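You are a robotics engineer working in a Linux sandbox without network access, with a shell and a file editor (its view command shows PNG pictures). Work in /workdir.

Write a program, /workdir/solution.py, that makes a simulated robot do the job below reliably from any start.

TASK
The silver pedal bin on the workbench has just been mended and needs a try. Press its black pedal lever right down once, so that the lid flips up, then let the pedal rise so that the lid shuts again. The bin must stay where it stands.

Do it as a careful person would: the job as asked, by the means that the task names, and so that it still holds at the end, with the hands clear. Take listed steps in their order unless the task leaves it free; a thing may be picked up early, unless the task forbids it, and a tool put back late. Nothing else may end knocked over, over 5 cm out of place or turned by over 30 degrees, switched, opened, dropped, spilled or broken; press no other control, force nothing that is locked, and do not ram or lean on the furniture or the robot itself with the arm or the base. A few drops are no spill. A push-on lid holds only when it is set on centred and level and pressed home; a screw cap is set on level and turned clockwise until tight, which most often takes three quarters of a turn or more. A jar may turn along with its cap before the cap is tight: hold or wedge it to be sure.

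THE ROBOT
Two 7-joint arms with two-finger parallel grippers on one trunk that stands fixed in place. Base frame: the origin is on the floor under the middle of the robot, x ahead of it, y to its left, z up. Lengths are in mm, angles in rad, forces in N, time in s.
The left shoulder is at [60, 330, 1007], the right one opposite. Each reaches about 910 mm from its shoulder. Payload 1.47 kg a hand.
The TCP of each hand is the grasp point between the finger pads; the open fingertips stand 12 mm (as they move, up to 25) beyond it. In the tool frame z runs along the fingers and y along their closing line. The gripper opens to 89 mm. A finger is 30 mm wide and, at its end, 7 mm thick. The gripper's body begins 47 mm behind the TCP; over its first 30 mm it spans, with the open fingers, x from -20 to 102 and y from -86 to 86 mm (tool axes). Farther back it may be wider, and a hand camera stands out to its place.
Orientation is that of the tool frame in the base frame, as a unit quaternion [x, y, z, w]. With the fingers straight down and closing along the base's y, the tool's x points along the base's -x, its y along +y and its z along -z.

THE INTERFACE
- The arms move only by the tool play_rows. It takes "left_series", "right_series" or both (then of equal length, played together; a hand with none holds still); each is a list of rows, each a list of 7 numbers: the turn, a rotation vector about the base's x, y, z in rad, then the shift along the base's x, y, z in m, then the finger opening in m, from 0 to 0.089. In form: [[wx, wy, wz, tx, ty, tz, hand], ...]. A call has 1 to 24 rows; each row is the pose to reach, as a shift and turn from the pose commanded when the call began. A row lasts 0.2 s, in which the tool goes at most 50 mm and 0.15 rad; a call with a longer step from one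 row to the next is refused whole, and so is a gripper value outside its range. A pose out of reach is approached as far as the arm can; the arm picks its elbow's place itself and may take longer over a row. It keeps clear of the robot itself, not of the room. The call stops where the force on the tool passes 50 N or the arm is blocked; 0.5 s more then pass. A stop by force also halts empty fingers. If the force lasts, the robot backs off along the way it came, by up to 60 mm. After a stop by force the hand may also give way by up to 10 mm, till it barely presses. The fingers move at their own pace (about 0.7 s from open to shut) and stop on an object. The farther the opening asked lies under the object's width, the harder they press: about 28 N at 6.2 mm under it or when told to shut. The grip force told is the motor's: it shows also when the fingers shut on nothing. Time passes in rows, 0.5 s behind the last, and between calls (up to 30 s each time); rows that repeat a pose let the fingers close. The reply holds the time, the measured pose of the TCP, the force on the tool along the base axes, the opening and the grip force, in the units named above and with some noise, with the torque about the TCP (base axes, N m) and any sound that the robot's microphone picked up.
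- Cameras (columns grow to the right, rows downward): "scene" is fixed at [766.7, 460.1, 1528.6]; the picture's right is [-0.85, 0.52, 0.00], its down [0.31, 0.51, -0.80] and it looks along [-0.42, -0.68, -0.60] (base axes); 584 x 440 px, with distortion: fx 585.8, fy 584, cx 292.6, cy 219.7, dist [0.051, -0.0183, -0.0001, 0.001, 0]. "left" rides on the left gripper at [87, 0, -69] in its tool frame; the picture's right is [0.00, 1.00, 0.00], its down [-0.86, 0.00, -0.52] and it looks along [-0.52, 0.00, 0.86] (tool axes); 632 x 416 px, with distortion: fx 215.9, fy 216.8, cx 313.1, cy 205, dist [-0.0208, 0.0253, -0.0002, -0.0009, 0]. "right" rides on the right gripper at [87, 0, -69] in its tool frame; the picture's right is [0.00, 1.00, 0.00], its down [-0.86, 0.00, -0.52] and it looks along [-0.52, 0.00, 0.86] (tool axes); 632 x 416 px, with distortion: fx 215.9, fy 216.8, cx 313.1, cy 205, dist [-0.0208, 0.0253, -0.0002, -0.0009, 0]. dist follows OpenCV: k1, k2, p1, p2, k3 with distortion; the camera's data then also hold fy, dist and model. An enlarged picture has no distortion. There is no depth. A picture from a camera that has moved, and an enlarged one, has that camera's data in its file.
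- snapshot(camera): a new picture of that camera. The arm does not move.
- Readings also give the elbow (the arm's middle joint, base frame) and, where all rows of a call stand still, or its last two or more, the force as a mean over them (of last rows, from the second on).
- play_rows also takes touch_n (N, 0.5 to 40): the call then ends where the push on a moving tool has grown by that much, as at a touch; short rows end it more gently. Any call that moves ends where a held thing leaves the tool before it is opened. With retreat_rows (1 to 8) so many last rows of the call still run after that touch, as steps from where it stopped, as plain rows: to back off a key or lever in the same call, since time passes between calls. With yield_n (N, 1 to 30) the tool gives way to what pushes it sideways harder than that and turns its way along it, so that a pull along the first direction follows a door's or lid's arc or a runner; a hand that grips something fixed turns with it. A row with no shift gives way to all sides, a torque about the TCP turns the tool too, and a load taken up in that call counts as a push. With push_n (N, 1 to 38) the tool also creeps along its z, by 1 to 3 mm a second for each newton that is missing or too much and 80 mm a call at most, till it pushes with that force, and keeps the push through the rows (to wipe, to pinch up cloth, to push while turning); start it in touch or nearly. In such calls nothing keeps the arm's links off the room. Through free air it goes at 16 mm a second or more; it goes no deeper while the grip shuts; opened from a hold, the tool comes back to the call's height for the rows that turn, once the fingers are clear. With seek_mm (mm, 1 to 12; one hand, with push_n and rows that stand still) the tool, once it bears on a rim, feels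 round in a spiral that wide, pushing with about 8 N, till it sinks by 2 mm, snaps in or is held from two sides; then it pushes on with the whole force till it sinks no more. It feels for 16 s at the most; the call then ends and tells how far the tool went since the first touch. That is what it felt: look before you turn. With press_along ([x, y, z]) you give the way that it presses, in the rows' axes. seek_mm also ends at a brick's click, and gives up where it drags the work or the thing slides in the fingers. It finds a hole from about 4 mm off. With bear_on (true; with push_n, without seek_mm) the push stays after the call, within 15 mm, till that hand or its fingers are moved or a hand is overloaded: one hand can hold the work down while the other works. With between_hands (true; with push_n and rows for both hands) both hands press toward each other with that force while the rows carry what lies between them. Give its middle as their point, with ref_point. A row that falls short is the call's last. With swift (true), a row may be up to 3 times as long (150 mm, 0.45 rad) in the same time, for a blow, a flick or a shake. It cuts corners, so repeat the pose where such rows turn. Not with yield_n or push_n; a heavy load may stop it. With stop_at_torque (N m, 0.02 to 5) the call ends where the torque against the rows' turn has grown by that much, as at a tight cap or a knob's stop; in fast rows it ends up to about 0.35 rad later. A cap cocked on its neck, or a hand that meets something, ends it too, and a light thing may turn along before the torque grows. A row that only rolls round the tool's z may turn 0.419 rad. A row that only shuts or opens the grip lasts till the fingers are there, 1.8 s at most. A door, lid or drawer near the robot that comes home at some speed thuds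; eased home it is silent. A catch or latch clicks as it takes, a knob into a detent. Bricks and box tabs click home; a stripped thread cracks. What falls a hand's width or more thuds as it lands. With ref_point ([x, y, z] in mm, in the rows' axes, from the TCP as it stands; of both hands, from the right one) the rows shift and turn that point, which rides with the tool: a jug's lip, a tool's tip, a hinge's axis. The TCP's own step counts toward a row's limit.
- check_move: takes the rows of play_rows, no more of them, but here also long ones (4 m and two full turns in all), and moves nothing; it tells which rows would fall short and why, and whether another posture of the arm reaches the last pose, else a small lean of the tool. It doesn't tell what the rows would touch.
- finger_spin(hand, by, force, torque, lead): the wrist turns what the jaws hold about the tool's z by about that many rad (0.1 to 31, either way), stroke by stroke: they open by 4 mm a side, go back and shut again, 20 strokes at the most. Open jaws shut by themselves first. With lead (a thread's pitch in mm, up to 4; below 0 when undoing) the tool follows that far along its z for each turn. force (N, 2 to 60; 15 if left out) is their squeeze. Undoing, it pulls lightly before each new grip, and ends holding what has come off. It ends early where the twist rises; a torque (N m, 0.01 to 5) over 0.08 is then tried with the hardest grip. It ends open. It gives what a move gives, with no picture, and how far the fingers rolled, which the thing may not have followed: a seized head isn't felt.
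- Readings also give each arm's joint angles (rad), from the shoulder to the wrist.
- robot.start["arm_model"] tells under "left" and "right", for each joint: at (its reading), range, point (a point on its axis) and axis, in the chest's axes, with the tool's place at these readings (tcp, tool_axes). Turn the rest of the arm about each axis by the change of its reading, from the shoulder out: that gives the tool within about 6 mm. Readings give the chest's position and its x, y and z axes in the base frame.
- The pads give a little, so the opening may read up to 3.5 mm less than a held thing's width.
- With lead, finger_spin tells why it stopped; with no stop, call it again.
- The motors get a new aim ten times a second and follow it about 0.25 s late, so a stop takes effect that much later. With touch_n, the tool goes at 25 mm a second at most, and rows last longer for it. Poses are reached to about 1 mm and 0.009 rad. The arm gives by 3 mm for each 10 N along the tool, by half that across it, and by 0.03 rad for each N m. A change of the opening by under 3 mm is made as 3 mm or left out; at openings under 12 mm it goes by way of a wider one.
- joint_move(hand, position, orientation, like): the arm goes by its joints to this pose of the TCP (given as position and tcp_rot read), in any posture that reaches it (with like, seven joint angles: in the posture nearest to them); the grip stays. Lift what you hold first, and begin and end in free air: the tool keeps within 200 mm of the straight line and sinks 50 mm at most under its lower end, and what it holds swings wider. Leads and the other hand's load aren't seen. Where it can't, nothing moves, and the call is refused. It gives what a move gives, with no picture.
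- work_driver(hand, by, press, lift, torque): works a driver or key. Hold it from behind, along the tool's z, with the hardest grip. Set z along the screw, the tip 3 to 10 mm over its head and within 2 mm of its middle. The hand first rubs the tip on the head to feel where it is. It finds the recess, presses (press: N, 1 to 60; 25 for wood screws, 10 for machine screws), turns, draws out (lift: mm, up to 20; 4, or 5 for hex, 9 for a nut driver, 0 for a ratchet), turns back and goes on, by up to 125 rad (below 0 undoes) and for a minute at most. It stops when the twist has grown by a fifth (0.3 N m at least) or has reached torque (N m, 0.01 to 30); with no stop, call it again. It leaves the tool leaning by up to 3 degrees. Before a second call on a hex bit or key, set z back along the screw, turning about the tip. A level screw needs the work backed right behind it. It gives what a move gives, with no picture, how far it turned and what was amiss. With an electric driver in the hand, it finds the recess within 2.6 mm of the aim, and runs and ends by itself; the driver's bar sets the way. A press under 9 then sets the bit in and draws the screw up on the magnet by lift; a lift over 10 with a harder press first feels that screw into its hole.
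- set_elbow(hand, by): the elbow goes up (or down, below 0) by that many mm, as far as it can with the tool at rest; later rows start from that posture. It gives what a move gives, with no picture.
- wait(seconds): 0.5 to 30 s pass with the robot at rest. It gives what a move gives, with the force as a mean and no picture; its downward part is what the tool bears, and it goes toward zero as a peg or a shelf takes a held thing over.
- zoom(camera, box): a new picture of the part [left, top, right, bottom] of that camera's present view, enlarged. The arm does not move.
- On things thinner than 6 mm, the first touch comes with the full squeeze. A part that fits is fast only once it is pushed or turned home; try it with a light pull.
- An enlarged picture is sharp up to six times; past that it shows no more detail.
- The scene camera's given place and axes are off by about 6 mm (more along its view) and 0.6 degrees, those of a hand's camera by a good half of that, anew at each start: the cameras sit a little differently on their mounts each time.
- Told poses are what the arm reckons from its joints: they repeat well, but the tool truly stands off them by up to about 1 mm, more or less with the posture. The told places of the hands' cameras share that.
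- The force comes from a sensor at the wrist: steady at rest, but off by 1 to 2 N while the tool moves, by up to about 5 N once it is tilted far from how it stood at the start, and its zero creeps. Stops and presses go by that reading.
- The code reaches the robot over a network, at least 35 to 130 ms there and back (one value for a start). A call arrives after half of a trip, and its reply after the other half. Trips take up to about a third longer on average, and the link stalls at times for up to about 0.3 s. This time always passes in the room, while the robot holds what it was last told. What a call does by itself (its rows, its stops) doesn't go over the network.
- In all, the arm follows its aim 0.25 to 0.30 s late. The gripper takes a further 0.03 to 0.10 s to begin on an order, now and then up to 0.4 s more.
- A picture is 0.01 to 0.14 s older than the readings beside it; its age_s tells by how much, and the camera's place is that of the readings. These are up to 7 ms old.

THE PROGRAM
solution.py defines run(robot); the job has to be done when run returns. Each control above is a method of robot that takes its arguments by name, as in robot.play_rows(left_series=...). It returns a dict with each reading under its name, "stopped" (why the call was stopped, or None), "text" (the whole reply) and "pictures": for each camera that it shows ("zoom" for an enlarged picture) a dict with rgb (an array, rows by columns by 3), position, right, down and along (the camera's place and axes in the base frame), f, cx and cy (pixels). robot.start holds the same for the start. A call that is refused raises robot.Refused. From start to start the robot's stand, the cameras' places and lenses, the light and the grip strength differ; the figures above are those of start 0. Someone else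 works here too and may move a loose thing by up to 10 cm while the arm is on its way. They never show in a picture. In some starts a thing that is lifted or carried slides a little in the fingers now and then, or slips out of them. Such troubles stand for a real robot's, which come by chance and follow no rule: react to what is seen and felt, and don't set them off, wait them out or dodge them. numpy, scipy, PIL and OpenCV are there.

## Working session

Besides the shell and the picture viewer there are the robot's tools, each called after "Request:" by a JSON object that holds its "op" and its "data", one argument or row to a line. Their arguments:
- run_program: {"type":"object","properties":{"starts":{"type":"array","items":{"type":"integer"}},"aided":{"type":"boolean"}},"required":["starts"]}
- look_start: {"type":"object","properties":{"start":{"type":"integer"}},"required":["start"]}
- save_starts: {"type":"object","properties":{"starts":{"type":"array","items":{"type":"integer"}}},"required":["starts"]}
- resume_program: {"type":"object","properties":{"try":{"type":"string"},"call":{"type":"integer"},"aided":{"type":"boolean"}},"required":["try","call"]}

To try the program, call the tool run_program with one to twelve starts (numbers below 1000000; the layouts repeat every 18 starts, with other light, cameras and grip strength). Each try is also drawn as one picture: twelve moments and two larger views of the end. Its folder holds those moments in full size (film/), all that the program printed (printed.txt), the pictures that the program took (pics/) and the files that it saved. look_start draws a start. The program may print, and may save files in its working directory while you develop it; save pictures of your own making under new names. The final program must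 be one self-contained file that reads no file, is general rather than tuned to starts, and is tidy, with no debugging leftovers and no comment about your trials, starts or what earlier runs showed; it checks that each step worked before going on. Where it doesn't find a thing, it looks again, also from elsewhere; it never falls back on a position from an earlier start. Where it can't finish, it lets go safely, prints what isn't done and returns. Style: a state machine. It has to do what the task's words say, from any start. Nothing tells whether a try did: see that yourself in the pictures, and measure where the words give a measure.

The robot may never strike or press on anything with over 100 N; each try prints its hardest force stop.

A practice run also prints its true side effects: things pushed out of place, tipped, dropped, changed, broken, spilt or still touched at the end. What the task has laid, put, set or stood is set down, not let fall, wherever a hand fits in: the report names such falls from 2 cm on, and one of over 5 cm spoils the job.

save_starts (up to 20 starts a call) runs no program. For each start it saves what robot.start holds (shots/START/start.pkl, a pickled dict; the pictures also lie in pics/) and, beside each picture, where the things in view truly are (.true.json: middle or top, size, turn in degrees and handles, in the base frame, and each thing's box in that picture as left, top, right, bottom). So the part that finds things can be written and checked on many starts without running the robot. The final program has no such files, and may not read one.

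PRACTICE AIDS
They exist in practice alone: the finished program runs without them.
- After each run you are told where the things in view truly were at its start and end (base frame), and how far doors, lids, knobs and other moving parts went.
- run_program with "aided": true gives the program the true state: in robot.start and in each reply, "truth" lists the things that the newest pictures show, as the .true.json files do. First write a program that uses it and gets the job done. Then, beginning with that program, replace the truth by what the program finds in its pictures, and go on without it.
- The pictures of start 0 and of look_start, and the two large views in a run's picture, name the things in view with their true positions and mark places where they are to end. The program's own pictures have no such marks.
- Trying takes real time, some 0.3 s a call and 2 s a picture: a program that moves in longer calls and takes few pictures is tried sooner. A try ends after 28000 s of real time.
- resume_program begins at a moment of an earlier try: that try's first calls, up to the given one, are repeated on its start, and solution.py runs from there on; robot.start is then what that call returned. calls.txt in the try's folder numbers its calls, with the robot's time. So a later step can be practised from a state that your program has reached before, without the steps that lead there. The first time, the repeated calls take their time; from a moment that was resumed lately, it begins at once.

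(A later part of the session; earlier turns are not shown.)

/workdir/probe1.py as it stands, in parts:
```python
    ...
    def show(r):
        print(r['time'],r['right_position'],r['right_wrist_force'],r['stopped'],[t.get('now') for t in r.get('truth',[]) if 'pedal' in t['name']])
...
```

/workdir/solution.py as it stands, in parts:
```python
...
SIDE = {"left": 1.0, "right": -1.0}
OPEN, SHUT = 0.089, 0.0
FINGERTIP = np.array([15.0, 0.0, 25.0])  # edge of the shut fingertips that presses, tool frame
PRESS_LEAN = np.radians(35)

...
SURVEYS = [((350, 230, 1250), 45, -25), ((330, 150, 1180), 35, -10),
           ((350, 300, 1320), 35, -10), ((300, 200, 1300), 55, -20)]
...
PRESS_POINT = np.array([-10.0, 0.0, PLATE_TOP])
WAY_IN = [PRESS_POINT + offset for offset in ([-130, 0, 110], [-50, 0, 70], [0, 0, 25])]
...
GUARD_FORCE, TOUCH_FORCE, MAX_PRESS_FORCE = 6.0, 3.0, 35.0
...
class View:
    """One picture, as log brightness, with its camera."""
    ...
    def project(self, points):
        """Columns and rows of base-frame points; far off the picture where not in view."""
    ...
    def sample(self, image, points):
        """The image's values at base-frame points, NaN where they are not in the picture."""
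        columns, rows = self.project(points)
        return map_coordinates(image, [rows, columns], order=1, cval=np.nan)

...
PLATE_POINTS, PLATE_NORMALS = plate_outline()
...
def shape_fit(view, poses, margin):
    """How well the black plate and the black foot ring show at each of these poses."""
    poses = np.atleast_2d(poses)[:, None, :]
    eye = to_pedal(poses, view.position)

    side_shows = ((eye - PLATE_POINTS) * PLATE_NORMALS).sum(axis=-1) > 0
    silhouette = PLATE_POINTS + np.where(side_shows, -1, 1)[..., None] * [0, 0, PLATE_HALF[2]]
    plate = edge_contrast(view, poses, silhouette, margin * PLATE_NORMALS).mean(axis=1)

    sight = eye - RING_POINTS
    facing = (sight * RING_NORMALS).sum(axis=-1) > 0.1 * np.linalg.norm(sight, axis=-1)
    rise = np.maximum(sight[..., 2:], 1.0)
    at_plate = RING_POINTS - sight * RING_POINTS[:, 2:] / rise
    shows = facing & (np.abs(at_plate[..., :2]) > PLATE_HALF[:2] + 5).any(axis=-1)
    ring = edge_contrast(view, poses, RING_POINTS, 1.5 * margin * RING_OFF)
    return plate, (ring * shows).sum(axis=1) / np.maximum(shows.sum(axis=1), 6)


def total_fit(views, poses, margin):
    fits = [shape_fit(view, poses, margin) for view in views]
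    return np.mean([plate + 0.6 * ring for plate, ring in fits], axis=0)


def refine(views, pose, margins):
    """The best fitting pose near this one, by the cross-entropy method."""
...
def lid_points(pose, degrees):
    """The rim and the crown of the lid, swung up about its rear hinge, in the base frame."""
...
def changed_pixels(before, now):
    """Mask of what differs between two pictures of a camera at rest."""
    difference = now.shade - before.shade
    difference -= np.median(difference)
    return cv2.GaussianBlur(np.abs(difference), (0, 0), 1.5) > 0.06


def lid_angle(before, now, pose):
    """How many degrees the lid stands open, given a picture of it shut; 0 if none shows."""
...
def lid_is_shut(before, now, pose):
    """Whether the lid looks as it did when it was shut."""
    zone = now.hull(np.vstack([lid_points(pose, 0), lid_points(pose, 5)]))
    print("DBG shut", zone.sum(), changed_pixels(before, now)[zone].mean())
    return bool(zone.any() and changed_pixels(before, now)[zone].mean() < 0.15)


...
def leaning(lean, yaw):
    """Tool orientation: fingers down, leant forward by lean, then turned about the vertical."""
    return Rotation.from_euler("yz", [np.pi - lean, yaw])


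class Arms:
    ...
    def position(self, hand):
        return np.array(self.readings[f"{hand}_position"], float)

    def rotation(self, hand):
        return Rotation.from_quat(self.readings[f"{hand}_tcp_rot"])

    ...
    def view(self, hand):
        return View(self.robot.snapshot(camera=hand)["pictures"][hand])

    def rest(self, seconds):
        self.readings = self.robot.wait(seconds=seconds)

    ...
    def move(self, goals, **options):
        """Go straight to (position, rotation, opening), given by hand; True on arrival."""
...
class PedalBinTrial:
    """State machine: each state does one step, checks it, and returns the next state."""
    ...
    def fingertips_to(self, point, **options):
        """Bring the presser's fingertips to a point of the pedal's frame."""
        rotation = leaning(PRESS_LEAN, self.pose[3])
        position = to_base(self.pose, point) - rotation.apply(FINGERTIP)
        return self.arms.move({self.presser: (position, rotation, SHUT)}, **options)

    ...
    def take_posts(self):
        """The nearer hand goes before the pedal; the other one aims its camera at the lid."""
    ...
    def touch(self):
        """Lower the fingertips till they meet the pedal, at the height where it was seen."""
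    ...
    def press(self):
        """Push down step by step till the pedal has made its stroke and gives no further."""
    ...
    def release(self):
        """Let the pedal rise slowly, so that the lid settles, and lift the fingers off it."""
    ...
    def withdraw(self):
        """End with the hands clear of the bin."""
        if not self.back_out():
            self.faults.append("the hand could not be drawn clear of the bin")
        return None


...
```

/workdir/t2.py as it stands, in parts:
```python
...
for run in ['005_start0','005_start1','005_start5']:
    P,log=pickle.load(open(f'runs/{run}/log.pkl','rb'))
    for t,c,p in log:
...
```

View /workdir/pics/a.png

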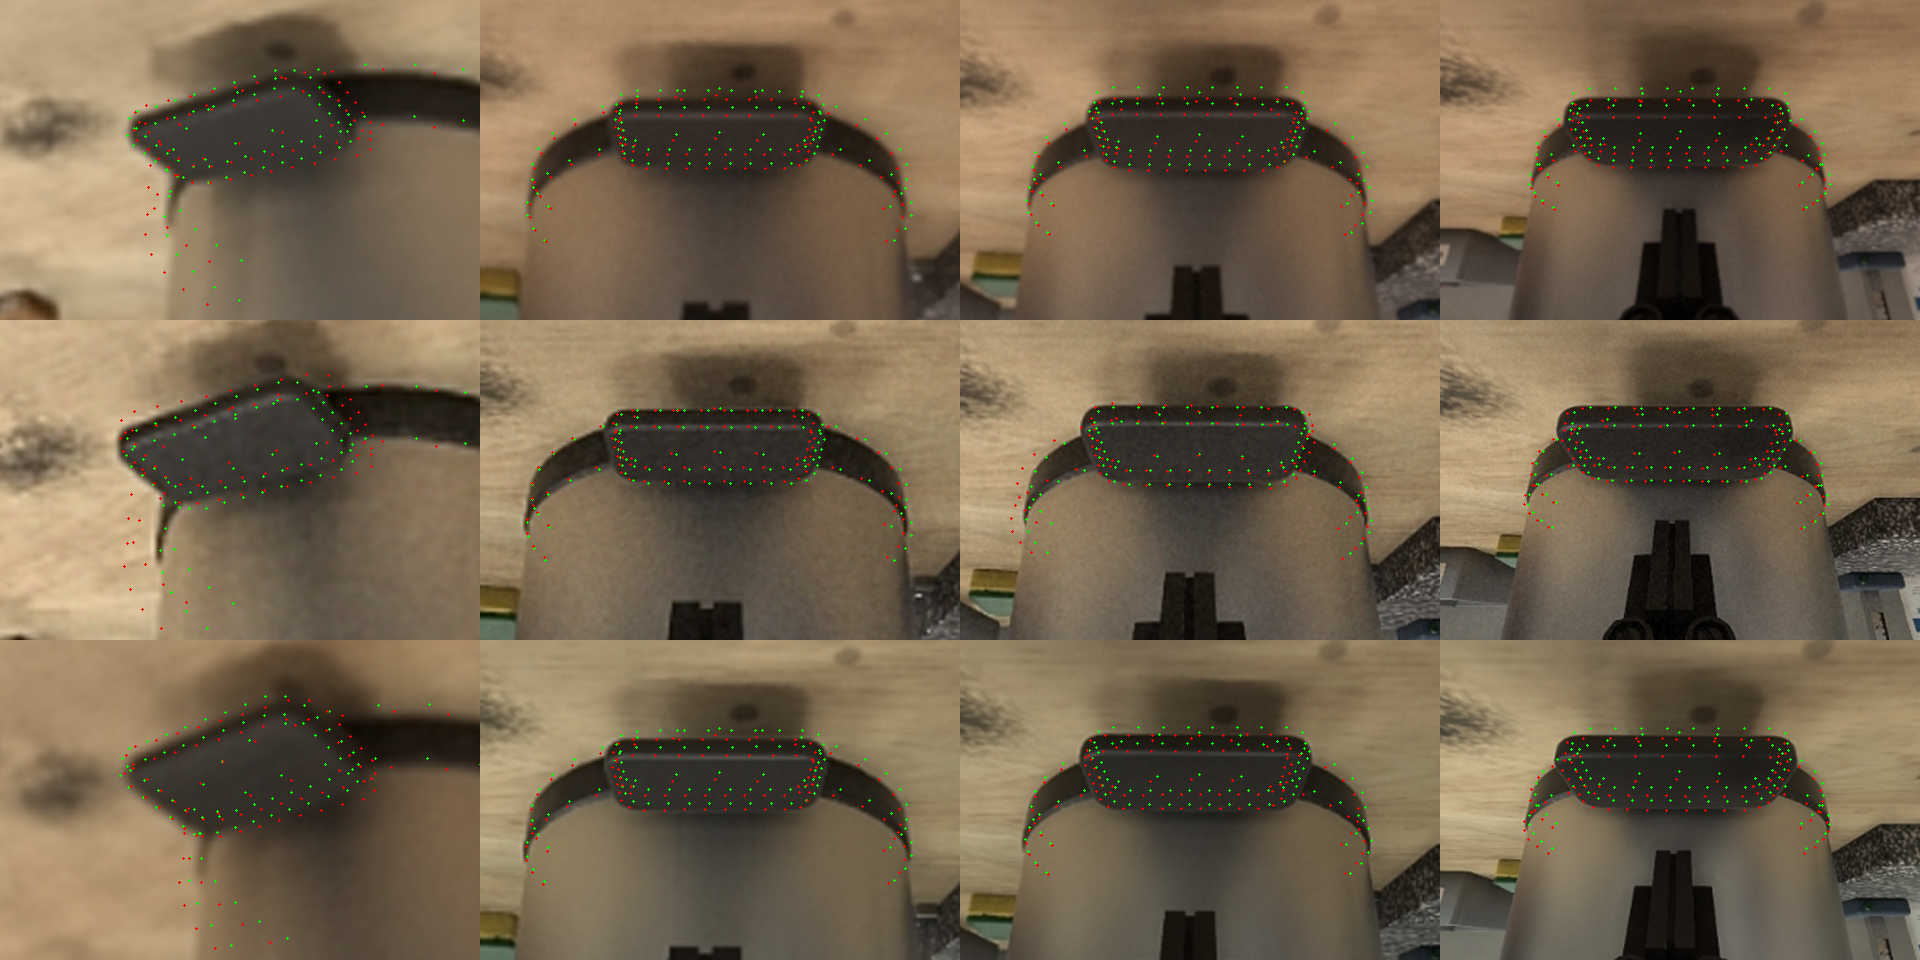

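```bash
cd /workdir; cp solution.py main.py; cp main.py solution.py; cat >> solution.py <<'E'


def run(robot):
    import pickle
    T=PedalBinTrial(robot);A=T.arms;log=[]
    P=np.array([t for t in robot.start['truth'] if t['name']=='pedal'][0]['centre'],float)
    def snap(h,tag):
        log.append((tag,h,A.view(h).camera,A.position(h),A.rotation(h).as_quat()))
    (x,y,z),lean,turn=SURVEYS[0]
    A.move({hand: (np.array([x, side * y, z]), leaning(*np.radians([lean, side * turn])), OPEN) for hand, side in SIDE.items()})
    for h in SIDE: snap(h,'survey')
    T.pose=np.r_[P,0];T.take_posts();snap(T.presser,'far')
    T.fingertips_to(PRESS_POINT+[-35,0,110]);snap(T.presser,'high')
    T.fingertips_to(WAY_IN[2],touch_n=GUARD_FORCE);snap(T.presser,'hover');snap(T.watcher,'before')
    T.touch();snap(T.presser,'touch')
    T.press();A.rest(.5);snap(T.watcher,'open')
    T.release();A.rest(1);snap(T.watcher,'after');snap(T.presser,'hover2')
    T.near_bin=True;T.withdraw();print(T.faults)
    pickle.dump((P,log),open('log.pkl','wb'))
E
```

```text
(no output)
```

Request:
{"op": "run_program", "data": {
  "starts": [0,1,3,4,5,6,7,8],
  "aided": true
}}

```text
start 0: the program ran to its end; ended at 57 s after 37 calls; force stops 0; side effects: none; picture: runs/006_start0/film.png
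truly, at the start (base frame, mm): pedal middle [655.0, -30.0, 939.0], turned to -0.0 degrees (shut 0.0, open 6.0)
truly, at the end (base frame, mm): pedal middle [655.0, -30.0, 939.0], turned to -0.0 degrees (shut 0.0, open 6.0); pedal bin middle [805.0, -30.0, 1072.0], turned -90.0 degrees; pedal bin lid middle [804.0, -30.0, 1263.0], turned to -0.0 degrees (shut 0.0, open 94.0); index card middle [640.0, -390.0, 901.0], turned -91.0 degrees; middle workbench drawer middle [768.0, 170.0, 776.0], slid to 0.0 (shut 0.0, open 515.0)
truly, parts that move: pedal turns from 0 (shut) to 6 (open) degrees: -0 at the start, -0 to 6.5 on the way, -0 at the end; pedal bin lid turns from 0 (shut) to 94 (open) degrees: -0 at the start, -0 to 46.2 on the way, -0 at the end; middle workbench drawer slides from 0 (shut) to 515 (open) mm: 0 at the start, 0 to 0 on the way, 0 at the end
DBG 2.8 [([350.2, 230.1, 1249.8], [0.2, 0.1, 0.1]), ([350.2, -229.4, 1249.7], [-0.3, -0.6, 0.6])] None []
DBG 4.8 [([399.6, 219.8, 1289.2], [-0.2, 0.0, 0.5])] None []
DBG 8.0 [([513.2, -30.1, 1083.7], [0.0, -0.6, 0.2])] None []
DBG 10.0 [([607.9, -30.0, 1082.7], [-0.3, -0.2, 0.1])] None []
DBG 14.9 [([642.3, -29.9, 998.3], [-0.1, -0.6, 0.3])] None []
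DBG 18.5 [([642.5, -29.7, 971.7], [0.3, 0.0, 0.9])] stopped in row 14 (right hand): the force on the tool changed by as much as was asked; the commanded pose now lies on the row's line, as far along as the tool got []
DBG gap -1.37635651584867
DBG 19.9 [([642.6, -29.6, 971.7], [-0.9, -0.8, 4.1])] None []
DBG 21.2 [([642.7, -29.5, 971.6], [-2.5, -1.6, 7.7])] None []
DBG 22.5 [([642.8, -29.5, 971.6], [-4.2, -2.6, 11.4])] None []
DBG 23.7 [([642.8, -29.4, 971.1], [-5.4, -3.1, 14.1])] None []
DBG 25.0 [([642.7, -29.5, 968.8], [-4.1, -2.1, 14.1])] None []
DBG 26.2 [([642.7, -29.6, 964.3], [-5.1, -3.5, 13.4])] None []
DBG 27.5 [([642.7, -29.5, 961.9], [-3.7, -2.3, 12.9])] None []
DBG 28.8 [([642.9, -29.5, 957.0], [-4.2, -3.0, 11.5])] None []
DBG 30.0 [([642.9, -29.4, 953.6], [-2.2, -1.6, 10.5])] None ['heard: click']
DBG 31.3 [([643.2, -29.5, 948.7], [-1.6, -0.9, 8.8])] None []
DBG 32.5 [([643.4, -29.7, 944.6], [-0.7, -0.7, 6.9])] None []
DBG 33.8 [([643.8, -29.3, 942.9], [-0.2, -1.2, 8.3])] None []
DBG 35.1 [([643.8, -29.4, 942.8], [-1.9, -2.1, 11.9])] None []
DBG 36.3 [([643.8, -29.4, 942.8], [-3.5, -3.2, 15.5])] None []
The pedal is at its stop, 29 mm down, under 15 N.
DBG 43.0 [([642.3, -29.9, 952.2], [-1.9, -1.1, 5.9])] None []
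DBG 48.5 [([642.4, -29.7, 971.9], [-3.0, -0.8, 6.2])] None ['heard: thud']
DBG 51.1 [([643.0, -30.6, 975.9], [-0.2, -0.3, 0.3])] None []
DBG 52.6 [([642.6, -30.1, 998.8], [-0.2, -0.5, 0.5])] None []
DBG 56.7 [([512.8, -29.4, 1082.9], [0.2, -0.1, 0.3])] None []
[]

start 1: the program ran to its end; ended at 52 s after 36 calls; force stops 0; side effects: none; picture: runs/006_start1/film.png
truly, at the start (base frame, mm): pedal middle [605.0, 20.0, 939.0], turned to -0.0 degrees (shut 0.0, open 6.0); index card middle [590.0, -340.0, 901.0], turned -91.0 degrees; pedal bin lid middle [754.0, 20.0, 1263.0], turned to -0.0 degrees (shut 0.0, open 94.0)
truly, at the end (base frame, mm): pedal middle [605.0, 20.0, 939.0], turned to -0.0 degrees (shut 0.0, open 6.0); pedal bin middle [755.0, 20.0, 1072.0], turned -90.0 degrees; pedal bin lid middle [754.0, 20.0, 1263.0], turned to -0.0 degrees (shut 0.0, open 94.0); middle workbench drawer middle [718.0, 220.0, 776.0], slid to 0.0 (shut 0.0, open 515.0)
truly, parts that move: pedal turns from 0 (shut) to 6 (open) degrees: -0 at the start, -0 to 6.5 on the way, -0 at the end; pedal bin lid turns from 0 (shut) to 94 (open) degrees: -0 at the start, -0 to 46.1 on the way, -0 at the end; middle workbench drawer slides from 0 (shut) to 515 (open) mm: 0 at the start, 0 to 0 on the way, 0 at the end
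DBG 2.8 [([349.6, 229.9, 1249.8], [0.2, 0.7, -0.4]), ([350.0, -229.6, 1250.3], [0.1, 0.6, 0.4])] None []
DBG 4.5 [([374.4, -230.2, 1288.5], [0.2, 0.2, 0.2])] None []
DBG 7.5 [([463.5, 20.2, 1083.3], [-0.3, 0.8, -0.7])] None []
DBG 9.4 [([557.8, 20.1, 1083.0], [-0.1, 0.4, -0.4])] None []
DBG 14.1 [([592.9, 20.1, 998.0], [-0.3, 0.2, -0.6])] None []
DBG 17.6 [([593.0, 19.8, 972.7], [-0.1, 0.4, 0.3])] stopped in row 14 (left hand): the force on the tool changed by as much as was asked; the commanded pose now lies on the row's line, as far along as the tool got []
DBG gap -0.392699652125998
DBG 18.8 [([593.1, 19.7, 972.7], [-1.3, 1.3, 4.0])] None []
DBG 20.0 [([593.2, 19.6, 972.6], [-3.0, 2.4, 8.1])] None []
DBG 21.2 [([593.1, 19.7, 972.6], [-2.8, 2.6, 11.5])] None []
DBG 22.4 [([593.3, 19.6, 970.5], [-4.8, 4.3, 13.5])] None []
DBG 23.5 [([593.1, 19.9, 967.1], [-3.1, 2.5, 12.8])] None []
DBG 24.7 [([593.2, 19.8, 964.6], [-2.9, 3.0, 12.6])] None []
DBG 25.9 [([593.2, 19.8, 960.3], [-2.8, 2.3, 11.4])] None []
DBG 27.1 [([593.4, 19.5, 956.7], [-1.8, 2.1, 10.9])] None []
DBG 28.3 [([593.3, 19.7, 952.8], [-1.5, 2.4, 9.4])] None ['heard: click']
DBG 29.5 [([593.6, 19.5, 949.2], [-0.8, 2.1, 8.1])] None []
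DBG 30.7 [([594.1, 19.5, 944.5], [0.8, 1.5, 6.3])] None []
DBG 31.9 [([594.0, 19.6, 943.3], [-0.9, 2.5, 10.1])] None []
DBG 33.1 [([594.0, 19.6, 943.3], [-2.4, 3.7, 13.8])] None []
The pedal is at its stop, 29 mm down, under 13 N.
DBG 39.6 [([592.3, 20.0, 956.1], [-3.0, 2.7, 6.7])] None []
DBG 45.0 [([592.4, 19.8, 972.5], [0.1, 1.0, 2.3])] None ['heard: thud']
DBG 46.7 [([592.3, 20.0, 976.6], [-0.3, 0.6, -0.5])] None []
DBG 48.1 [([593.4, 20.5, 997.7], [-0.3, 0.6, -0.5])] None []
DBG 52.0 [([462.8, 19.5, 1083.6], [0.1, 0.5, -0.5])] None []
[]

start 3: the program ran to its end; ended at 56 s after 36 calls; force stops 0; side effects: none; picture: runs/006_start3/film.png
truly, at the start (base frame, mm): pedal middle [655.0, -30.0, 939.0], turned to -0.0 degrees (shut 0.0, open 6.0)
truly, at the end (base frame, mm): pedal middle [655.0, -30.0, 939.0], turned to -0.0 degrees (shut 0.0, open 6.0); pedal bin middle [805.0, -30.0, 1072.0], turned -90.0 degrees; pedal bin lid middle [804.0, -30.0, 1263.0], turned to -0.0 degrees (shut 0.0, open 94.0); index card middle [640.0, -390.0, 901.0], turned -91.0 degrees; middle workbench drawer middle [768.0, 170.0, 776.0], slid to 0.0 (shut 0.0, open 515.0)
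truly, parts that move: pedal turns from 0 (shut) to 6 (open) degrees: -0 at the start, -0 to 6.5 on the way, -0 at the end; pedal bin lid turns from 0 (shut) to 94 (open) degrees: -0 at the start, -0 to 44.9 on the way, -0 at the end; middle workbench drawer slides from 0 (shut) to 515 (open) mm: 0 at the start, 0 to 0 on the way, 0 at the end
DBG 2.9 [([349.9, 230.4, 1249.9], [0.6, 0.1, -0.7]), ([349.9, -229.6, 1249.8], [0.3, 1.5, -0.6])] None []
DBG 5.0 [([400.1, 219.7, 1289.0], [0.7, 0.4, -0.9])] None []
DBG 8.3 [([513.2, -29.7, 1082.6], [0.1, 1.8, 0.2])] None []
DBG 10.3 [([607.8, -30.2, 1083.5], [0.2, 1.7, 0.1])] None []
DBG 15.3 [([642.4, -30.8, 998.2], [0.3, 1.7, 0.1])] None []
DBG 19.0 [([642.4, -30.2, 972.4], [0.3, 1.9, 0.6])] stopped in row 14 (right hand): the force on the tool changed by as much as was asked; the commanded pose now lies on the row's line, as far along as the tool got []
DBG gap -0.6938525069266461
DBG 20.5 [([642.4, -30.2, 972.4], [-0.9, 1.1, 4.0])] None []
DBG 21.8 [([642.4, -30.2, 972.3], [-2.6, 0.2, 7.4])] None []
DBG 23.1 [([642.4, -30.2, 972.2], [-4.4, -0.9, 10.8])] None []
DBG 24.4 [([642.4, -30.2, 971.9], [-5.7, -1.8, 13.8])] None []
DBG 25.7 [([642.5, -30.3, 969.1], [-5.8, -1.8, 13.8])] None []
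DBG 27.0 [([642.3, -30.0, 965.2], [-5.5, -1.5, 13.2])] None []
DBG 28.4 [([642.5, -30.3, 961.5], [-4.9, -1.0, 12.3])] None []
DBG 29.7 [([642.6, -30.0, 957.6], [-4.4, -0.8, 11.5])] None []
DBG 31.0 [([642.9, -30.2, 953.3], [-3.5, -0.5, 9.9])] None ['heard: click']
DBG 32.3 [([643.1, -30.1, 948.9], [-2.8, 0.2, 8.3])] None []
DBG 33.6 [([643.3, -29.8, 944.3], [-1.8, 0.6, 6.6])] None []
DBG 34.9 [([643.3, -30.0, 943.2], [-0.8, 1.0, 8.7])] None []
DBG 36.2 [([643.3, -30.0, 943.2], [-2.2, 0.2, 12.0])] None []
The pedal is at its stop, 29 mm down, under 11 N.
DBG 43.0 [([642.1, -30.2, 956.7], [-4.0, 0.3, 7.2])] None []
DBG 48.5 [([642.3, -30.2, 972.5], [0.5, 1.8, 2.4])] None ['heard: thud']
DBG 50.4 [([642.7, -30.2, 976.4], [0.2, 1.7, 0.2])] None []
DBG 51.9 [([642.5, -30.6, 998.2], [0.4, 1.8, 0.2])] None []
DBG 56.2 [([513.7, -30.1, 1082.9], [0.2, 2.0, 0.3])] None []
[]

start 4: the program ran to its end; ended at 56 s after 37 calls; force stops 0; side effects: none; picture: runs/006_start4/film.png
truly, at the start (base frame, mm): pedal middle [605.0, 20.0, 939.0], turned to -0.0 degrees (shut 0.0, open 6.0); index card middle [590.0, -340.0, 901.0], turned -91.0 degrees; pedal bin lid middle [754.0, 20.0, 1263.0], turned to -0.0 degrees (shut 0.0, open 94.0)
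truly, at the end (base frame, mm): pedal middle [605.0, 20.0, 939.0], turned to -0.0 degrees (shut 0.0, open 6.0); pedal bin middle [755.0, 20.0, 1072.0], turned -90.0 degrees; pedal bin lid middle [754.0, 20.0, 1263.0], turned to -0.0 degrees (shut 0.0, open 94.0); middle workbench drawer middle [718.0, 220.0, 776.0], slid to 0.0 (shut 0.0, open 515.0)
truly, parts that move: pedal turns from 0 (shut) to 6 (open) degrees: -0 at the start, -0 to 6.5 on the way, -0 at the end; pedal bin lid turns from 0 (shut) to 94 (open) degrees: -0 at the start, -0 to 45.9 on the way, -0 at the end; middle workbench drawer slides from 0 (shut) to 515 (open) mm: 0 at the start, 0 to 0 on the way, 0 at the end
DBG 2.8 [([349.9, 229.9, 1250.4], [-1.4, 0.2, -0.3]), ([349.8, -229.6, 1249.8], [0.7, 0.4, 0.0])] None []
DBG 4.6 [([375.0, -230.4, 1289.2], [0.7, 0.3, -0.2])] None []
DBG 7.8 [([463.1, 19.6, 1082.7], [-1.4, 0.3, -0.7])] None []
DBG 9.7 [([557.4, 20.6, 1083.2], [-1.6, 0.2, -0.4])] None []
DBG 14.5 [([593.4, 20.0, 998.4], [-1.3, 0.5, -0.5])] None []
DBG 18.0 [([592.5, 19.8, 972.3], [-1.6, 0.1, 0.1])] stopped in row 14 (left hand): the force on the tool changed by as much as was asked; the commanded pose now lies on the row's line, as far along as the tool got []
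DBG gap -0.7941018954268202
DBG 19.3 [([592.5, 19.8, 972.3], [-2.6, 0.8, 3.5])] None []
DBG 20.6 [([592.6, 19.7, 972.2], [-4.2, 2.1, 7.2])] None []
DBG 21.9 [([592.7, 19.6, 972.1], [-5.7, 3.2, 10.9])] None []
DBG 23.1 [([593.0, 19.5, 971.4], [-6.8, 4.1, 13.3])] None []
DBG 24.3 [([593.2, 19.1, 968.0], [-7.1, 3.3, 13.1])] None []
DBG 25.5 [([593.2, 19.1, 965.2], [-5.3, 2.3, 12.7])] None []
DBG 26.8 [([593.0, 19.3, 961.6], [-5.4, 1.9, 11.6])] None []
DBG 28.0 [([593.3, 19.2, 957.5], [-4.4, 1.9, 10.4])] None []
DBG 29.2 [([593.3, 19.1, 953.8], [-3.1, 1.5, 9.0])] None ['heard: click']
DBG 30.4 [([593.7, 18.9, 949.8], [-2.1, 1.0, 7.7])] None []
DBG 31.7 [([593.9, 19.0, 945.1], [-1.5, 0.8, 5.9])] None []
DBG 32.9 [([594.1, 19.0, 943.5], [-3.0, 1.7, 8.2])] None []
DBG 34.1 [([594.0, 19.0, 943.4], [-5.0, 2.9, 12.0])] None []
DBG 35.4 [([594.0, 19.1, 943.4], [-6.6, 4.2, 15.8])] None []
The pedal is at its stop, 29 mm down, under 16 N.
DBG 42.0 [([592.6, 19.5, 952.8], [-3.5, 1.5, 4.6])] None []
DBG 47.4 [([592.5, 19.5, 972.1], [-3.8, 0.1, 4.4])] None ['heard: thud']
DBG 50.1 [([593.1, 19.5, 976.9], [-1.7, 0.1, -0.8])] None []
DBG 51.5 [([592.7, 20.8, 997.6], [-1.5, 0.5, -0.9])] None []
DBG 55.5 [([463.1, 19.8, 1084.1], [-1.1, 0.2, -0.4])] None []
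[]

start 5: the program ran to its end; ended at 53 s after 37 calls; force stops 0; side effects: none; picture: runs/006_start5/film.png
truly, at the start (base frame, mm): pedal middle [555.0, -30.0, 939.0], turned to -0.0 degrees (shut 0.0, open 6.0); pedal bin lid middle [704.0, -30.0, 1263.0], turned to -0.0 degrees (shut 0.0, open 94.0); index card middle [540.0, -390.0, 901.0], turned -91.0 degrees; pedal bin middle [705.0, -30.0, 1072.0], turned -90.0 degrees
truly, at the end (base frame, mm): pedal middle [555.0, -30.0, 939.0], turned to -0.0 degrees (shut 0.0, open 6.0); pedal bin middle [705.0, -30.0, 1072.0], turned -90.0 degrees; pedal bin lid middle [704.0, -30.0, 1263.0], turned to -0.0 degrees (shut 0.0, open 94.0); index card middle [540.0, -390.0, 901.0], turned -91.0 degrees; middle workbench drawer middle [668.0, 170.0, 776.0], slid to 0.0 (shut 0.0, open 515.0)
truly, parts that move: pedal turns from 0 (shut) to 6 (open) degrees: -0 at the start, -0 to 6.5 on the way, -0 at the end; pedal bin lid turns from 0 (shut) to 94 (open) degrees: -0 at the start, -0 to 45.8 on the way, -0 at the end; middle workbench drawer slides from 0 (shut) to 515 (open) mm: 0 at the start, 0 to 0 on the way, 0 at the end
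DBG 2.8 [([349.9, 230.0, 1250.0], [0.3, 0.6, 0.2]), ([350.4, -229.6, 1250.2], [0.0, 0.0, 0.4])] None []
DBG 4.5 [([325.1, 220.1, 1288.7], [0.4, 0.6, -0.1])] None []
DBG 7.2 [([412.4, -30.2, 1083.3], [-0.1, 0.1, 0.1])] None []
DBG 9.0 [([508.4, -30.7, 1083.1], [-0.2, -0.1, 0.1])] None []
DBG 13.7 [([542.3, -29.7, 998.2], [-0.1, -0.1, 0.1])] None []
DBG 16.9 [([542.8, -29.1, 973.0], [0.1, 0.0, 0.9])] stopped in row 13 (right hand): the force on the tool changed by as much as was asked; the commanded pose now lies on the row's line, as far along as the tool got []
DBG gap -0.08930104310275055
DBG 18.1 [([542.8, -29.0, 972.9], [-1.2, -1.3, 4.8])] None []
DBG 19.3 [([542.7, -29.1, 972.8], [-0.9, -1.1, 8.1])] None []
DBG 20.4 [([542.8, -29.0, 972.8], [-4.3, -3.9, 12.6])] None []
DBG 21.6 [([542.7, -28.7, 970.6], [-4.5, -4.4, 13.9])] None []
DBG 22.8 [([542.7, -28.9, 967.8], [-2.8, -2.9, 13.7])] None []
DBG 23.9 [([542.7, -28.6, 963.9], [-3.9, -3.6, 13.1])] None []
DBG 25.1 [([542.4, -28.8, 960.9], [-2.3, -2.4, 12.1])] None []
DBG 26.2 [([542.5, -28.8, 957.5], [-1.9, -2.1, 11.3])] None []
DBG 27.4 [([542.7, -28.7, 953.5], [-1.3, -1.4, 10.1])] None ['heard: click']
DBG 28.6 [([543.1, -28.9, 949.4], [-0.9, -1.0, 8.6])] None []
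DBG 29.7 [([543.4, -28.8, 945.3], [-0.1, -0.7, 6.9])] None []
DBG 30.9 [([543.6, -28.7, 943.8], [-1.6, -1.6, 9.2])] None []
DBG 32.0 [([543.5, -28.7, 943.7], [-3.4, -3.2, 13.8])] None []
DBG 33.2 [([543.5, -28.7, 943.7], [-5.1, -4.7, 18.0])] None []
The pedal is at its stop, 29 mm down, under 17 N.
DBG 39.7 [([541.9, -29.3, 953.2], [-1.7, -1.6, 5.4])] None []
DBG 45.0 [([542.1, -29.3, 972.9], [-2.7, -1.4, 6.4])] None ['heard: thud']
DBG 47.6 [([542.5, -29.2, 977.5], [-0.3, -0.1, 0.1])] None []
DBG 49.0 [([543.2, -30.1, 997.7], [0.0, -0.1, 0.2])] None []
DBG 52.8 [([412.7, -30.7, 1083.5], [0.0, -0.2, 0.1])] None []
[]

start 6: the program ran to its end; ended at 56 s after 37 calls; force stops 0; side effects: none; picture: runs/006_start6/film.png
truly, at the start (base frame, mm): pedal middle [655.0, -30.0, 939.0], turned to -0.0 degrees (shut 0.0, open 6.0); pedal bin lid middle [804.0, -30.0, 1263.0], turned to -0.0 degrees (shut 0.0, open 94.0)
truly, at the end (base frame, mm): pedal middle [655.0, -30.0, 939.0], turned to -0.0 degrees (shut 0.0, open 6.0); pedal bin middle [805.0, -30.0, 1072.0], turned -90.0 degrees; pedal bin lid middle [804.0, -30.0, 1263.0], turned to -0.0 degrees (shut 0.0, open 94.0); index card middle [640.0, -390.0, 901.0], turned -91.0 degrees; middle workbench drawer middle [768.0, 170.0, 776.0], slid to 0.0 (shut 0.0, open 515.0)
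truly, parts that move: pedal turns from 0 (shut) to 6 (open) degrees: -0 at the start, -0 to 6.5 on the way, -0 at the end; pedal bin lid turns from 0 (shut) to 94 (open) degrees: -0 at the start, -0 to 44.8 on the way, -0 at the end; middle workbench drawer slides from 0 (shut) to 515 (open) mm: 0 at the start, 0 to 0 on the way, 0 at the end
DBG 2.8 [([349.8, 230.1, 1249.7], [0.1, -0.7, -0.3]), ([349.9, -229.6, 1250.0], [-0.9, -0.3, 0.4])] None []
DBG 4.6 [([400.5, 219.8, 1289.3], [0.1, -1.2, -0.5])] None []
DBG 7.9 [([513.1, -30.1, 1082.7], [-0.5, -0.6, 0.7])] None []
DBG 9.8 [([608.0, -30.7, 1083.2], [-0.6, -0.4, 0.8])] None []
DBG 14.6 [([642.7, -29.3, 998.3], [-0.8, -0.1, 0.8])] None []
DBG 18.1 [([642.6, -29.0, 972.7], [-0.8, -0.2, 1.7])] stopped in row 14 (right hand): the force on the tool changed by as much as was asked; the commanded pose now lies on the row's line, as far along as the tool got []
DBG gap -0.385521993926659
DBG 19.4 [([642.7, -29.0, 972.7], [-1.6, -0.8, 4.7])] None []
DBG 20.7 [([642.7, -29.0, 972.6], [-3.1, -1.8, 8.2])] None []
DBG 21.9 [([642.8, -28.9, 972.5], [-4.6, -2.5, 11.6])] None []
DBG 23.1 [([643.0, -28.8, 972.2], [-6.0, -3.4, 14.8])] None []
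DBG 24.4 [([642.9, -28.9, 969.9], [-5.4, -3.1, 14.7])] None []
DBG 25.6 [([642.9, -28.8, 966.2], [-5.0, -2.5, 14.1])] None []
DBG 26.8 [([642.9, -28.7, 962.7], [-4.7, -2.0, 13.4])] None []
DBG 28.1 [([643.1, -28.7, 958.4], [-4.0, -2.0, 12.3])] None []
DBG 29.3 [([643.1, -28.8, 954.6], [-3.6, -1.8, 11.1])] None ['heard: click']
DBG 30.5 [([643.4, -28.7, 950.6], [-2.5, -1.0, 9.7])] None []
DBG 31.8 [([643.8, -28.7, 945.7], [-1.7, -0.3, 7.8])] None []
DBG 33.0 [([643.7, -28.7, 943.4], [-1.0, -1.0, 9.3])] None []
DBG 34.2 [([643.7, -28.7, 943.4], [-3.0, -2.2, 12.6])] None []
DBG 35.5 [([643.6, -28.8, 943.3], [-4.6, -3.2, 16.3])] None []
The pedal is at its stop, 29 mm down, under 14 N.
DBG 42.0 [([642.2, -29.4, 953.6], [-3.1, -1.8, 6.7])] None []
DBG 47.5 [([642.4, -29.1, 972.4], [-1.9, -0.9, 5.7])] None ['heard: thud']
DBG 50.1 [([642.3, -29.3, 976.9], [-0.6, -0.3, 0.6])] None []
DBG 51.5 [([642.9, -29.4, 998.3], [-0.7, -0.7, 0.6])] None []
DBG 55.5 [([513.1, -30.7, 1083.0], [-0.6, -0.6, 0.7])] None []
[]

start 7: the program ran to its end; ended at 57 s after 37 calls; force stops 0; side effects: none; picture: runs/006_start7/film.png
truly, at the start (base frame, mm): pedal middle [605.0, 20.0, 939.0], turned to -0.0 degrees (shut 0.0, open 6.0); index card middle [590.0, -340.0, 901.0], turned -91.0 degrees; pedal bin lid middle [754.0, 20.0, 1263.0], turned to -0.0 degrees (shut 0.0, open 94.0)
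truly, at the end (base frame, mm): pedal middle [605.0, 20.0, 939.0], turned to -0.0 degrees (shut 0.0, open 6.0); pedal bin middle [755.0, 20.0, 1072.0], turned -90.0 degrees; pedal bin lid middle [754.0, 20.0, 1263.0], turned to -0.0 degrees (shut 0.0, open 94.0); middle workbench drawer middle [718.0, 220.0, 776.0], slid to 0.0 (shut 0.0, open 515.0)
truly, parts that move: pedal turns from 0 (shut) to 6 (open) degrees: -0 at the start, -0 to 6.5 on the way, -0 at the end; pedal bin lid turns from 0 (shut) to 94 (open) degrees: -0 at the start, -0 to 46.1 on the way, -0 at the end; middle workbench drawer slides from 0 (shut) to 515 (open) mm: 0 at the start, 0 to 0 on the way, 0 at the end
DBG 2.8 [([350.1, 230.4, 1250.2], [0.4, -0.2, -0.1]), ([349.8, -229.9, 1250.1], [0.1, -0.3, 0.4])] None []
DBG 4.8 [([375.5, -230.4, 1288.8], [0.0, -0.1, 0.5])] None []
DBG 7.8 [([462.9, 19.6, 1083.0], [0.3, -0.1, -0.2])] None []
DBG 9.8 [([557.9, 20.5, 1082.6], [0.2, 0.0, -0.1])] None []
DBG 14.7 [([592.6, 19.8, 998.2], [0.2, -0.1, 0.0])] None []
DBG 18.3 [([593.1, 20.2, 972.8], [0.0, 0.0, 0.5])] stopped in row 14 (left hand): the force on the tool changed by as much as was asked; the commanded pose now lies on the row's line, as far along as the tool got []
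DBG gap -0.28161531858597755
DBG 19.7 [([593.2, 20.1, 972.8], [-0.8, 0.7, 3.9])] None []
DBG 20.9 [([593.2, 20.1, 972.7], [-2.7, 2.2, 7.9])] None []
DBG 22.2 [([593.2, 20.1, 972.6], [-4.2, 3.1, 11.7])] None []
DBG 23.4 [([593.1, 20.1, 971.6], [-4.9, 3.6, 13.8])] None []
DBG 24.7 [([593.0, 20.2, 968.5], [-4.8, 3.5, 13.6])] None []
DBG 25.9 [([593.1, 20.1, 964.9], [-4.4, 3.3, 12.8])] None []
DBG 27.2 [([593.2, 20.0, 960.9], [-4.2, 3.1, 12.2])] None []
DBG 28.4 [([593.3, 19.9, 956.8], [-3.2, 2.5, 10.7])] None []
DBG 29.7 [([593.4, 19.9, 953.3], [-2.8, 2.2, 9.6])] None ['heard: click']
DBG 31.0 [([593.7, 20.0, 949.4], [-0.6, 1.9, 8.1])] None []
DBG 32.3 [([593.8, 19.8, 945.1], [0.6, 1.2, 6.5])] None []
DBG 33.6 [([593.9, 19.9, 943.7], [-1.2, 2.3, 9.6])] None []
DBG 34.8 [([593.9, 19.9, 943.6], [-3.0, 3.5, 13.5])] None []
DBG 36.1 [([593.8, 20.0, 943.6], [-4.8, 4.8, 17.5])] None []
The pedal is at its stop, 29 mm down, under 17 N.
DBG 42.8 [([592.1, 19.6, 953.2], [-2.7, 1.1, 5.2])] None []
DBG 48.3 [([592.2, 19.4, 973.1], [-2.5, 1.2, 5.2])] None ['heard: thud']
DBG 50.9 [([593.1, 19.9, 977.1], [0.2, -0.3, -0.3])] None []
DBG 52.4 [([592.9, 20.1, 998.5], [0.3, -0.3, -0.2])] None []
DBG 56.5 [([463.0, 20.1, 1083.1], [0.3, -0.2, -0.1])] None []
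[]

start 8: the program ran to its end; ended at 51 s after 36 calls; force stops 0; side effects: none; picture: runs/006_start8/film.png
truly, at the start (base frame, mm): pedal middle [555.0, -30.0, 939.0], turned to -0.0 degrees (shut 0.0, open 6.0); pedal bin lid middle [704.0, -30.0, 1263.0], turned to -0.0 degrees (shut 0.0, open 94.0); pedal bin middle [705.0, -30.0, 1072.0], turned -90.0 degrees; index card middle [540.0, -390.0, 901.0], turned -91.0 degrees
truly, at the end (base frame, mm): pedal middle [555.0, -30.0, 939.0], turned to -0.0 degrees (shut 0.0, open 6.0); pedal bin middle [705.0, -30.0, 1072.0], turned -90.0 degrees; pedal bin lid middle [704.0, -30.0, 1263.0], turned to -0.0 degrees (shut 0.0, open 94.0); index card middle [540.0, -390.0, 901.0], turned -91.0 degrees; middle workbench drawer middle [668.0, 170.0, 776.0], slid to 0.0 (shut 0.0, open 515.0)
truly, parts that move: pedal turns from 0 (shut) to 6 (open) degrees: -0 at the start, -0 to 6.5 on the way, -0 at the end; pedal bin lid turns from 0 (shut) to 94 (open) degrees: -0 at the start, -0 to 45.5 on the way, -0 at the end; middle workbench drawer slides from 0 (shut) to 515 (open) mm: 0 at the start, 0 to 0 on the way, 0 at the end
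DBG 2.8 [([349.6, 230.6, 1249.7], [0.0, -0.5, -0.1]), ([350.3, -229.9, 1249.7], [2.1, 0.3, -0.2])] None []
DBG 4.5 [([324.9, 219.6, 1289.3], [0.1, -0.2, -0.1])] None []
DBG 7.2 [([412.7, -30.2, 1083.4], [0.9, 0.5, -0.7])] None []
DBG 9.0 [([508.4, -30.3, 1082.7], [0.7, 0.5, -0.4])] None []
DBG 13.7 [([542.5, -29.9, 998.1], [0.6, 0.0, -0.5])] None []
DBG 17.1 [([542.6, -29.3, 972.3], [1.3, 0.5, 0.0])] stopped in row 14 (right hand): the force on the tool changed by as much as was asked; the commanded pose now lies on the row's line, as far along as the tool got []
DBG gap -0.7763565158487609
DBG 18.3 [([542.7, -29.3, 972.2], [0.2, -0.6, 3.9])] None []
DBG 19.5 [([542.7, -29.3, 972.2], [-1.2, -1.8, 8.1])] None []
DBG 20.7 [([542.7, -29.2, 972.1], [-2.4, -2.9, 12.1])] None []
DBG 21.8 [([542.5, -29.4, 970.4], [-1.5, -2.0, 13.0])] None []
DBG 23.0 [([542.5, -29.2, 967.0], [-1.6, -2.1, 12.8])] None []
DBG 24.2 [([542.4, -29.2, 964.4], [-1.5, -2.0, 12.4])] None []
DBG 25.3 [([542.6, -29.2, 960.5], [-1.3, -1.9, 11.2])] None []
DBG 26.5 [([542.6, -29.2, 956.8], [-1.4, -1.7, 10.3])] None []
DBG 27.7 [([542.9, -29.1, 953.2], [-0.9, -1.3, 8.9])] None ['heard: click']
DBG 28.8 [([542.9, -29.1, 948.3], [0.0, -0.9, 7.5])] None []
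DBG 30.0 [([543.4, -29.1, 944.5], [0.7, -0.1, 5.7])] None []
DBG 31.1 [([543.3, -29.1, 943.3], [-0.5, -1.0, 8.7])] None []
DBG 32.3 [([543.3, -29.2, 943.3], [-2.4, -2.5, 13.0])] None []
The pedal is at its stop, 29 mm down, under 13 N.
DBG 38.8 [([541.7, -30.0, 956.1], [-2.0, -2.3, 6.1])] None []
DBG 44.1 [([541.7, -29.8, 972.3], [1.6, 0.2, 1.9])] None ['heard: thud']
DBG 45.9 [([542.9, -30.0, 976.8], [0.8, 0.6, -0.6])] None []
DBG 47.3 [([542.5, -29.3, 997.6], [1.1, 0.6, -1.0])] None []
DBG 51.1 [([412.9, -30.0, 1083.8], [0.3, 0.4, -0.7])] None []
[]
```

```bash
cd /workdir; cp main.py solution.py; python3 - <<'E'
s=open('solution.py').read()
s=s.replace('''def total_fit(''','''def align_to_fingertips(view, position, rotation):
    """Correct a hand camera's told place so that the shut fingertips fall where they show."""
    across = FINGERTIP_HALF_WIDTH * np.linspace(-0.7, 0.7, 6)
    edges = [([0, y, 0], [0, 0, 1.2]) for y in across]
    edges += [([0, side * FINGERTIP_HALF_WIDTH, -back], [0, side * 0.7, 0])
              for side in (-1, 1) for back in (3, 6, 9)]
    points, offsets = np.array(edges).transpose(1, 0, 2)
    steps = np.arange(-10, 10.1, 0.25)
    shifts = np.stack(np.meshgrid(steps, steps), axis=-1).reshape(-1, 1, 2) @ view.axes[:2]
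    outside, inside = (
        view.sample(view.shade, position + rotation.apply(FINGERTIP + points + sign * offsets) - shifts)
        for sign in (1, -1))
    contrast = np.nan_to_num(np.tanh((outside - inside) / 0.6)).mean(axis=1)
    best = np.argmax(contrast)
    view.dbg = np.round(np.r_[view.axes[:2] @ shifts[best, 0], contrast[best]], 2)
    if contrast[best] > 0.3:
        view.position = view.position + shifts[best, 0]


def total_fit(''')
s=s.replace('''PRESS_LEAN =''','''FINGERTIP_HALF_WIDTH = 6.8
PRESS_LEAN =''')
s=s.replace("margin * PLATE_NORMALS).mean(axis=1)","margin * PLATE_NORMALS).clip(0).mean(axis=1)")
open('solution.py','w').write(s)
E
cat > t3.py <<'E'
import pickle,time,glob,numpy as np,solution as S,cv2
from scipy.spatial.transform import Rotation as R
from PIL import Image
out=[]
for run in sorted(glob.glob('runs/006_*')):
    P,log=pickle.load(open(f'{run}/log.pkl','rb'));T=np.r_[P,0]
    V={}
    for t,c,p,pos,q in log:
        v=V[t]=S.View(p)
        if t in('far','high','hover','touch'):
            S.align_to_fingertips(v,pos,R.from_quat(q))
            pose=S.refine([v],T,(5,3,2))
            print(run[-6:],t,v.dbg,np.round(pose[:3]-P,1),np.round(np.degrees(pose[3]),1),np.round(np.ravel(S.shape_fit(v,pose,4)),2))
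    print('   lid',S.lid_angle(V['before'],V['open'],T),S.lid_is_shut(V['before'],V['open'],T),S.lid_angle(V['before'],V['after'],T),S.lid_is_shut(V['before'],V['after'],T))
    im=V['open'].camera['rgb'].copy();a=S.lid_angle(V['before'],V['open'],T)
    for x,y in zip(*V['open'].project(S.lid_points(T,a)[:36])):cv2.circle(im,(int(x),int(y)),0,(255,0,0),-1)
    ch=np.dstack([S.changed_pixels(V['before'],V[k])*255 for k in('open','after','after')]).astype(np.uint8)
    out.append(np.vstack([im[60:380,200:430],ch[60:380,200:430]]))
Image.fromarray(np.hstack(out)).save('pics/a.png')
E
python3 t3.py | uniq
```

```text
start0 far [ 1.   -5.    0.73] [ 8.2 -0.8 -6.6] -0.1 [0.49 0.92]
start0 high [ 0.25 -5.25  0.72] [ 4.6 -1.  -4.4] -0.2 [0.58 0.97]
start0 hover [ 0.75 -5.    0.74] [ 5.  -0.8 -3.9] 0.0 [0.61 0.96]
start0 touch [ 0.5  -4.75  0.67] [ 3.8 -0.8 -2.8] -0.0 [0.45 0.96]
DBG lid 0.91 64
DBG shut 1583 0.9759949463044851
DBG lid 0.0 0
DBG shut 1536 0.0
   lid 64.0 False 0.0 True
DBG lid 0.91 64
start1 far [ 2.75 -1.    0.85] [ 5.3  0.2 -5.3] -0.1 [0.52 0.96]
start1 high [ 2.5  -1.    0.87] [-0.1  0.3 -1.1] -0.3 [0.58 0.89]
start1 hover [ 2.75 -1.25  0.83] [ 0.2  0.2 -1.5] -0.3 [0.6  0.81]
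start1 touch [ 2.75 -0.5   0.73] [ 0.5  0.3 -0.6] -0.0 [0.46 0.96]
DBG lid 0.89 68
DBG shut 1667 0.9814037192561488
DBG lid 0.0 0
DBG shut 1683 0.0
   lid 68.0 False 0.0 True
DBG lid 0.89 68
start3 far [ 0.75 -6.5   0.82] [ 9.8 -1.8 -7.8] -0.2 [0.51 0.98]
start3 high [ 0.75 -6.5   0.79] [ 3.6  0.2 -3.3] -0.5 [0.56 0.95]
start3 hover [ 0.75 -6.5   0.83] [ 4.3 -0.1 -3.4] -0.3 [0.55 0.96]
start3 touch [ 0.75 -6.    0.78] [ 3.2 -0.4 -1.8] -0.2 [0.4  0.96]
DBG lid 0.89 68
DBG shut 1543 0.9604666234607907
DBG lid 0.0 100
DBG shut 1562 0.0
   lid 68.0 False 0.0 True
DBG lid 0.89 68
start4 far [ 0.25 -1.    0.62] [14.   0.  -8.3] -0.3 [0.49 0.96]
start4 high [-0.75 -1.    0.63] [ 7.9 -0.5 -3.3] -0.2 [0.59 0.95]
start4 hover [-0.75 -1.    0.62] [ 9.8 -0.9 -4.9] -0.0 [0.56 0.96]
start4 touch [-0.75 -0.75  0.54] [ 8.9 -0.6 -3.8] -0.1 [0.38 0.97]
DBG lid 0.91 70
DBG shut 1701 0.9400352733686067
DBG lid 0.0 0
DBG shut 1645 0.00182370820668693
   lid 70.0 False 0.0 True
DBG lid 0.91 70
start5 far [ 2.75 -6.    0.89] [ 1.9  0.4 -3.8] -0.1 [0.51 0.96]
start5 high [ 2.75 -6.    0.87] [-3.3  1.5 -0.5] -0.4 [0.57 0.9 ]
start5 hover [ 3.   -6.25  0.9 ] [-3.2  0.9 -0.6] -0.4 [0.59 0.91]
start5 touch [ 2.5  -5.5   0.82] [-3.6  0.6  0.7] -0.1 [0.44 0.96]
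DBG lid 0.88 70
DBG shut 1659 0.9861362266425557
DBG lid 0.0 0
DBG shut 1671 0.0
   lid 70.0 False 0.0 True
DBG lid 0.88 70
start6 far [-3.25 -8.    0.86] [ 0.9  0.2 -4.3] 0.1 [0.5  0.97]
start6 high [-3.5  -7.75  0.83] [-3.6 -0.1 -1.3] 0.1 [0.57 0.96]
start6 hover [-3.75 -8.    0.85] [-3.4 -0.2 -1.1] 0.1 [0.61 0.96]
start6 touch [-3.25 -7.5   0.81] [-4.5 -0.3  0.7] 0.2 [0.45 0.93]
DBG lid 0.92 68
DBG shut 1532 0.956266318537859
DBG lid 0.0 0
DBG shut 1541 0.0
   lid 68.0 False 0.0 True
DBG lid 0.92 68
start7 far [ 2.75 -1.25  0.83] [ 5.   0.2 -5. ] -0.1 [0.52 0.97]
start7 high [ 3.   -1.    0.82] [ 0.4  1.  -1.6] -0.1 [0.58 0.95]
start7 hover [ 3.   -1.    0.81] [ 0.5  0.8 -0.9] 0.3 [0.57 0.94]
start7 touch [ 3.   -1.    0.73] [ 0.   0.9 -0.1] 0.1 [0.41 0.96]
DBG lid 0.9 66
DBG shut 1661 0.9855508729680915
DBG lid 0.0 0
DBG shut 1691 0.0011827321111768185
   lid 66.0 False 0.0 True
DBG lid 0.9 66
start8 far [ 0.25 -0.5   0.66] [13.6 -1.5 -8.6] -0.3 [0.51 0.96]
start8 high [ 0.   -0.75  0.66] [ 8.5 -0.8 -5.4] -0.4 [0.55 0.97]
start8 hover [ 0.25 -1.    0.67] [ 8.8 -0.3 -4.9] -0.2 [0.56 0.97]
start8 touch [ 0.   -0.25  0.58] [ 8.7 -0.6 -3.7] -0.2 [0.41 0.98]
DBG lid 0.89 66
DBG shut 1707 0.9806678383128296
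DBG lid 0.0 0
DBG shut 1711 0.0
   lid 66.0 False 0.0 True
DBG lid 0.89 66
```

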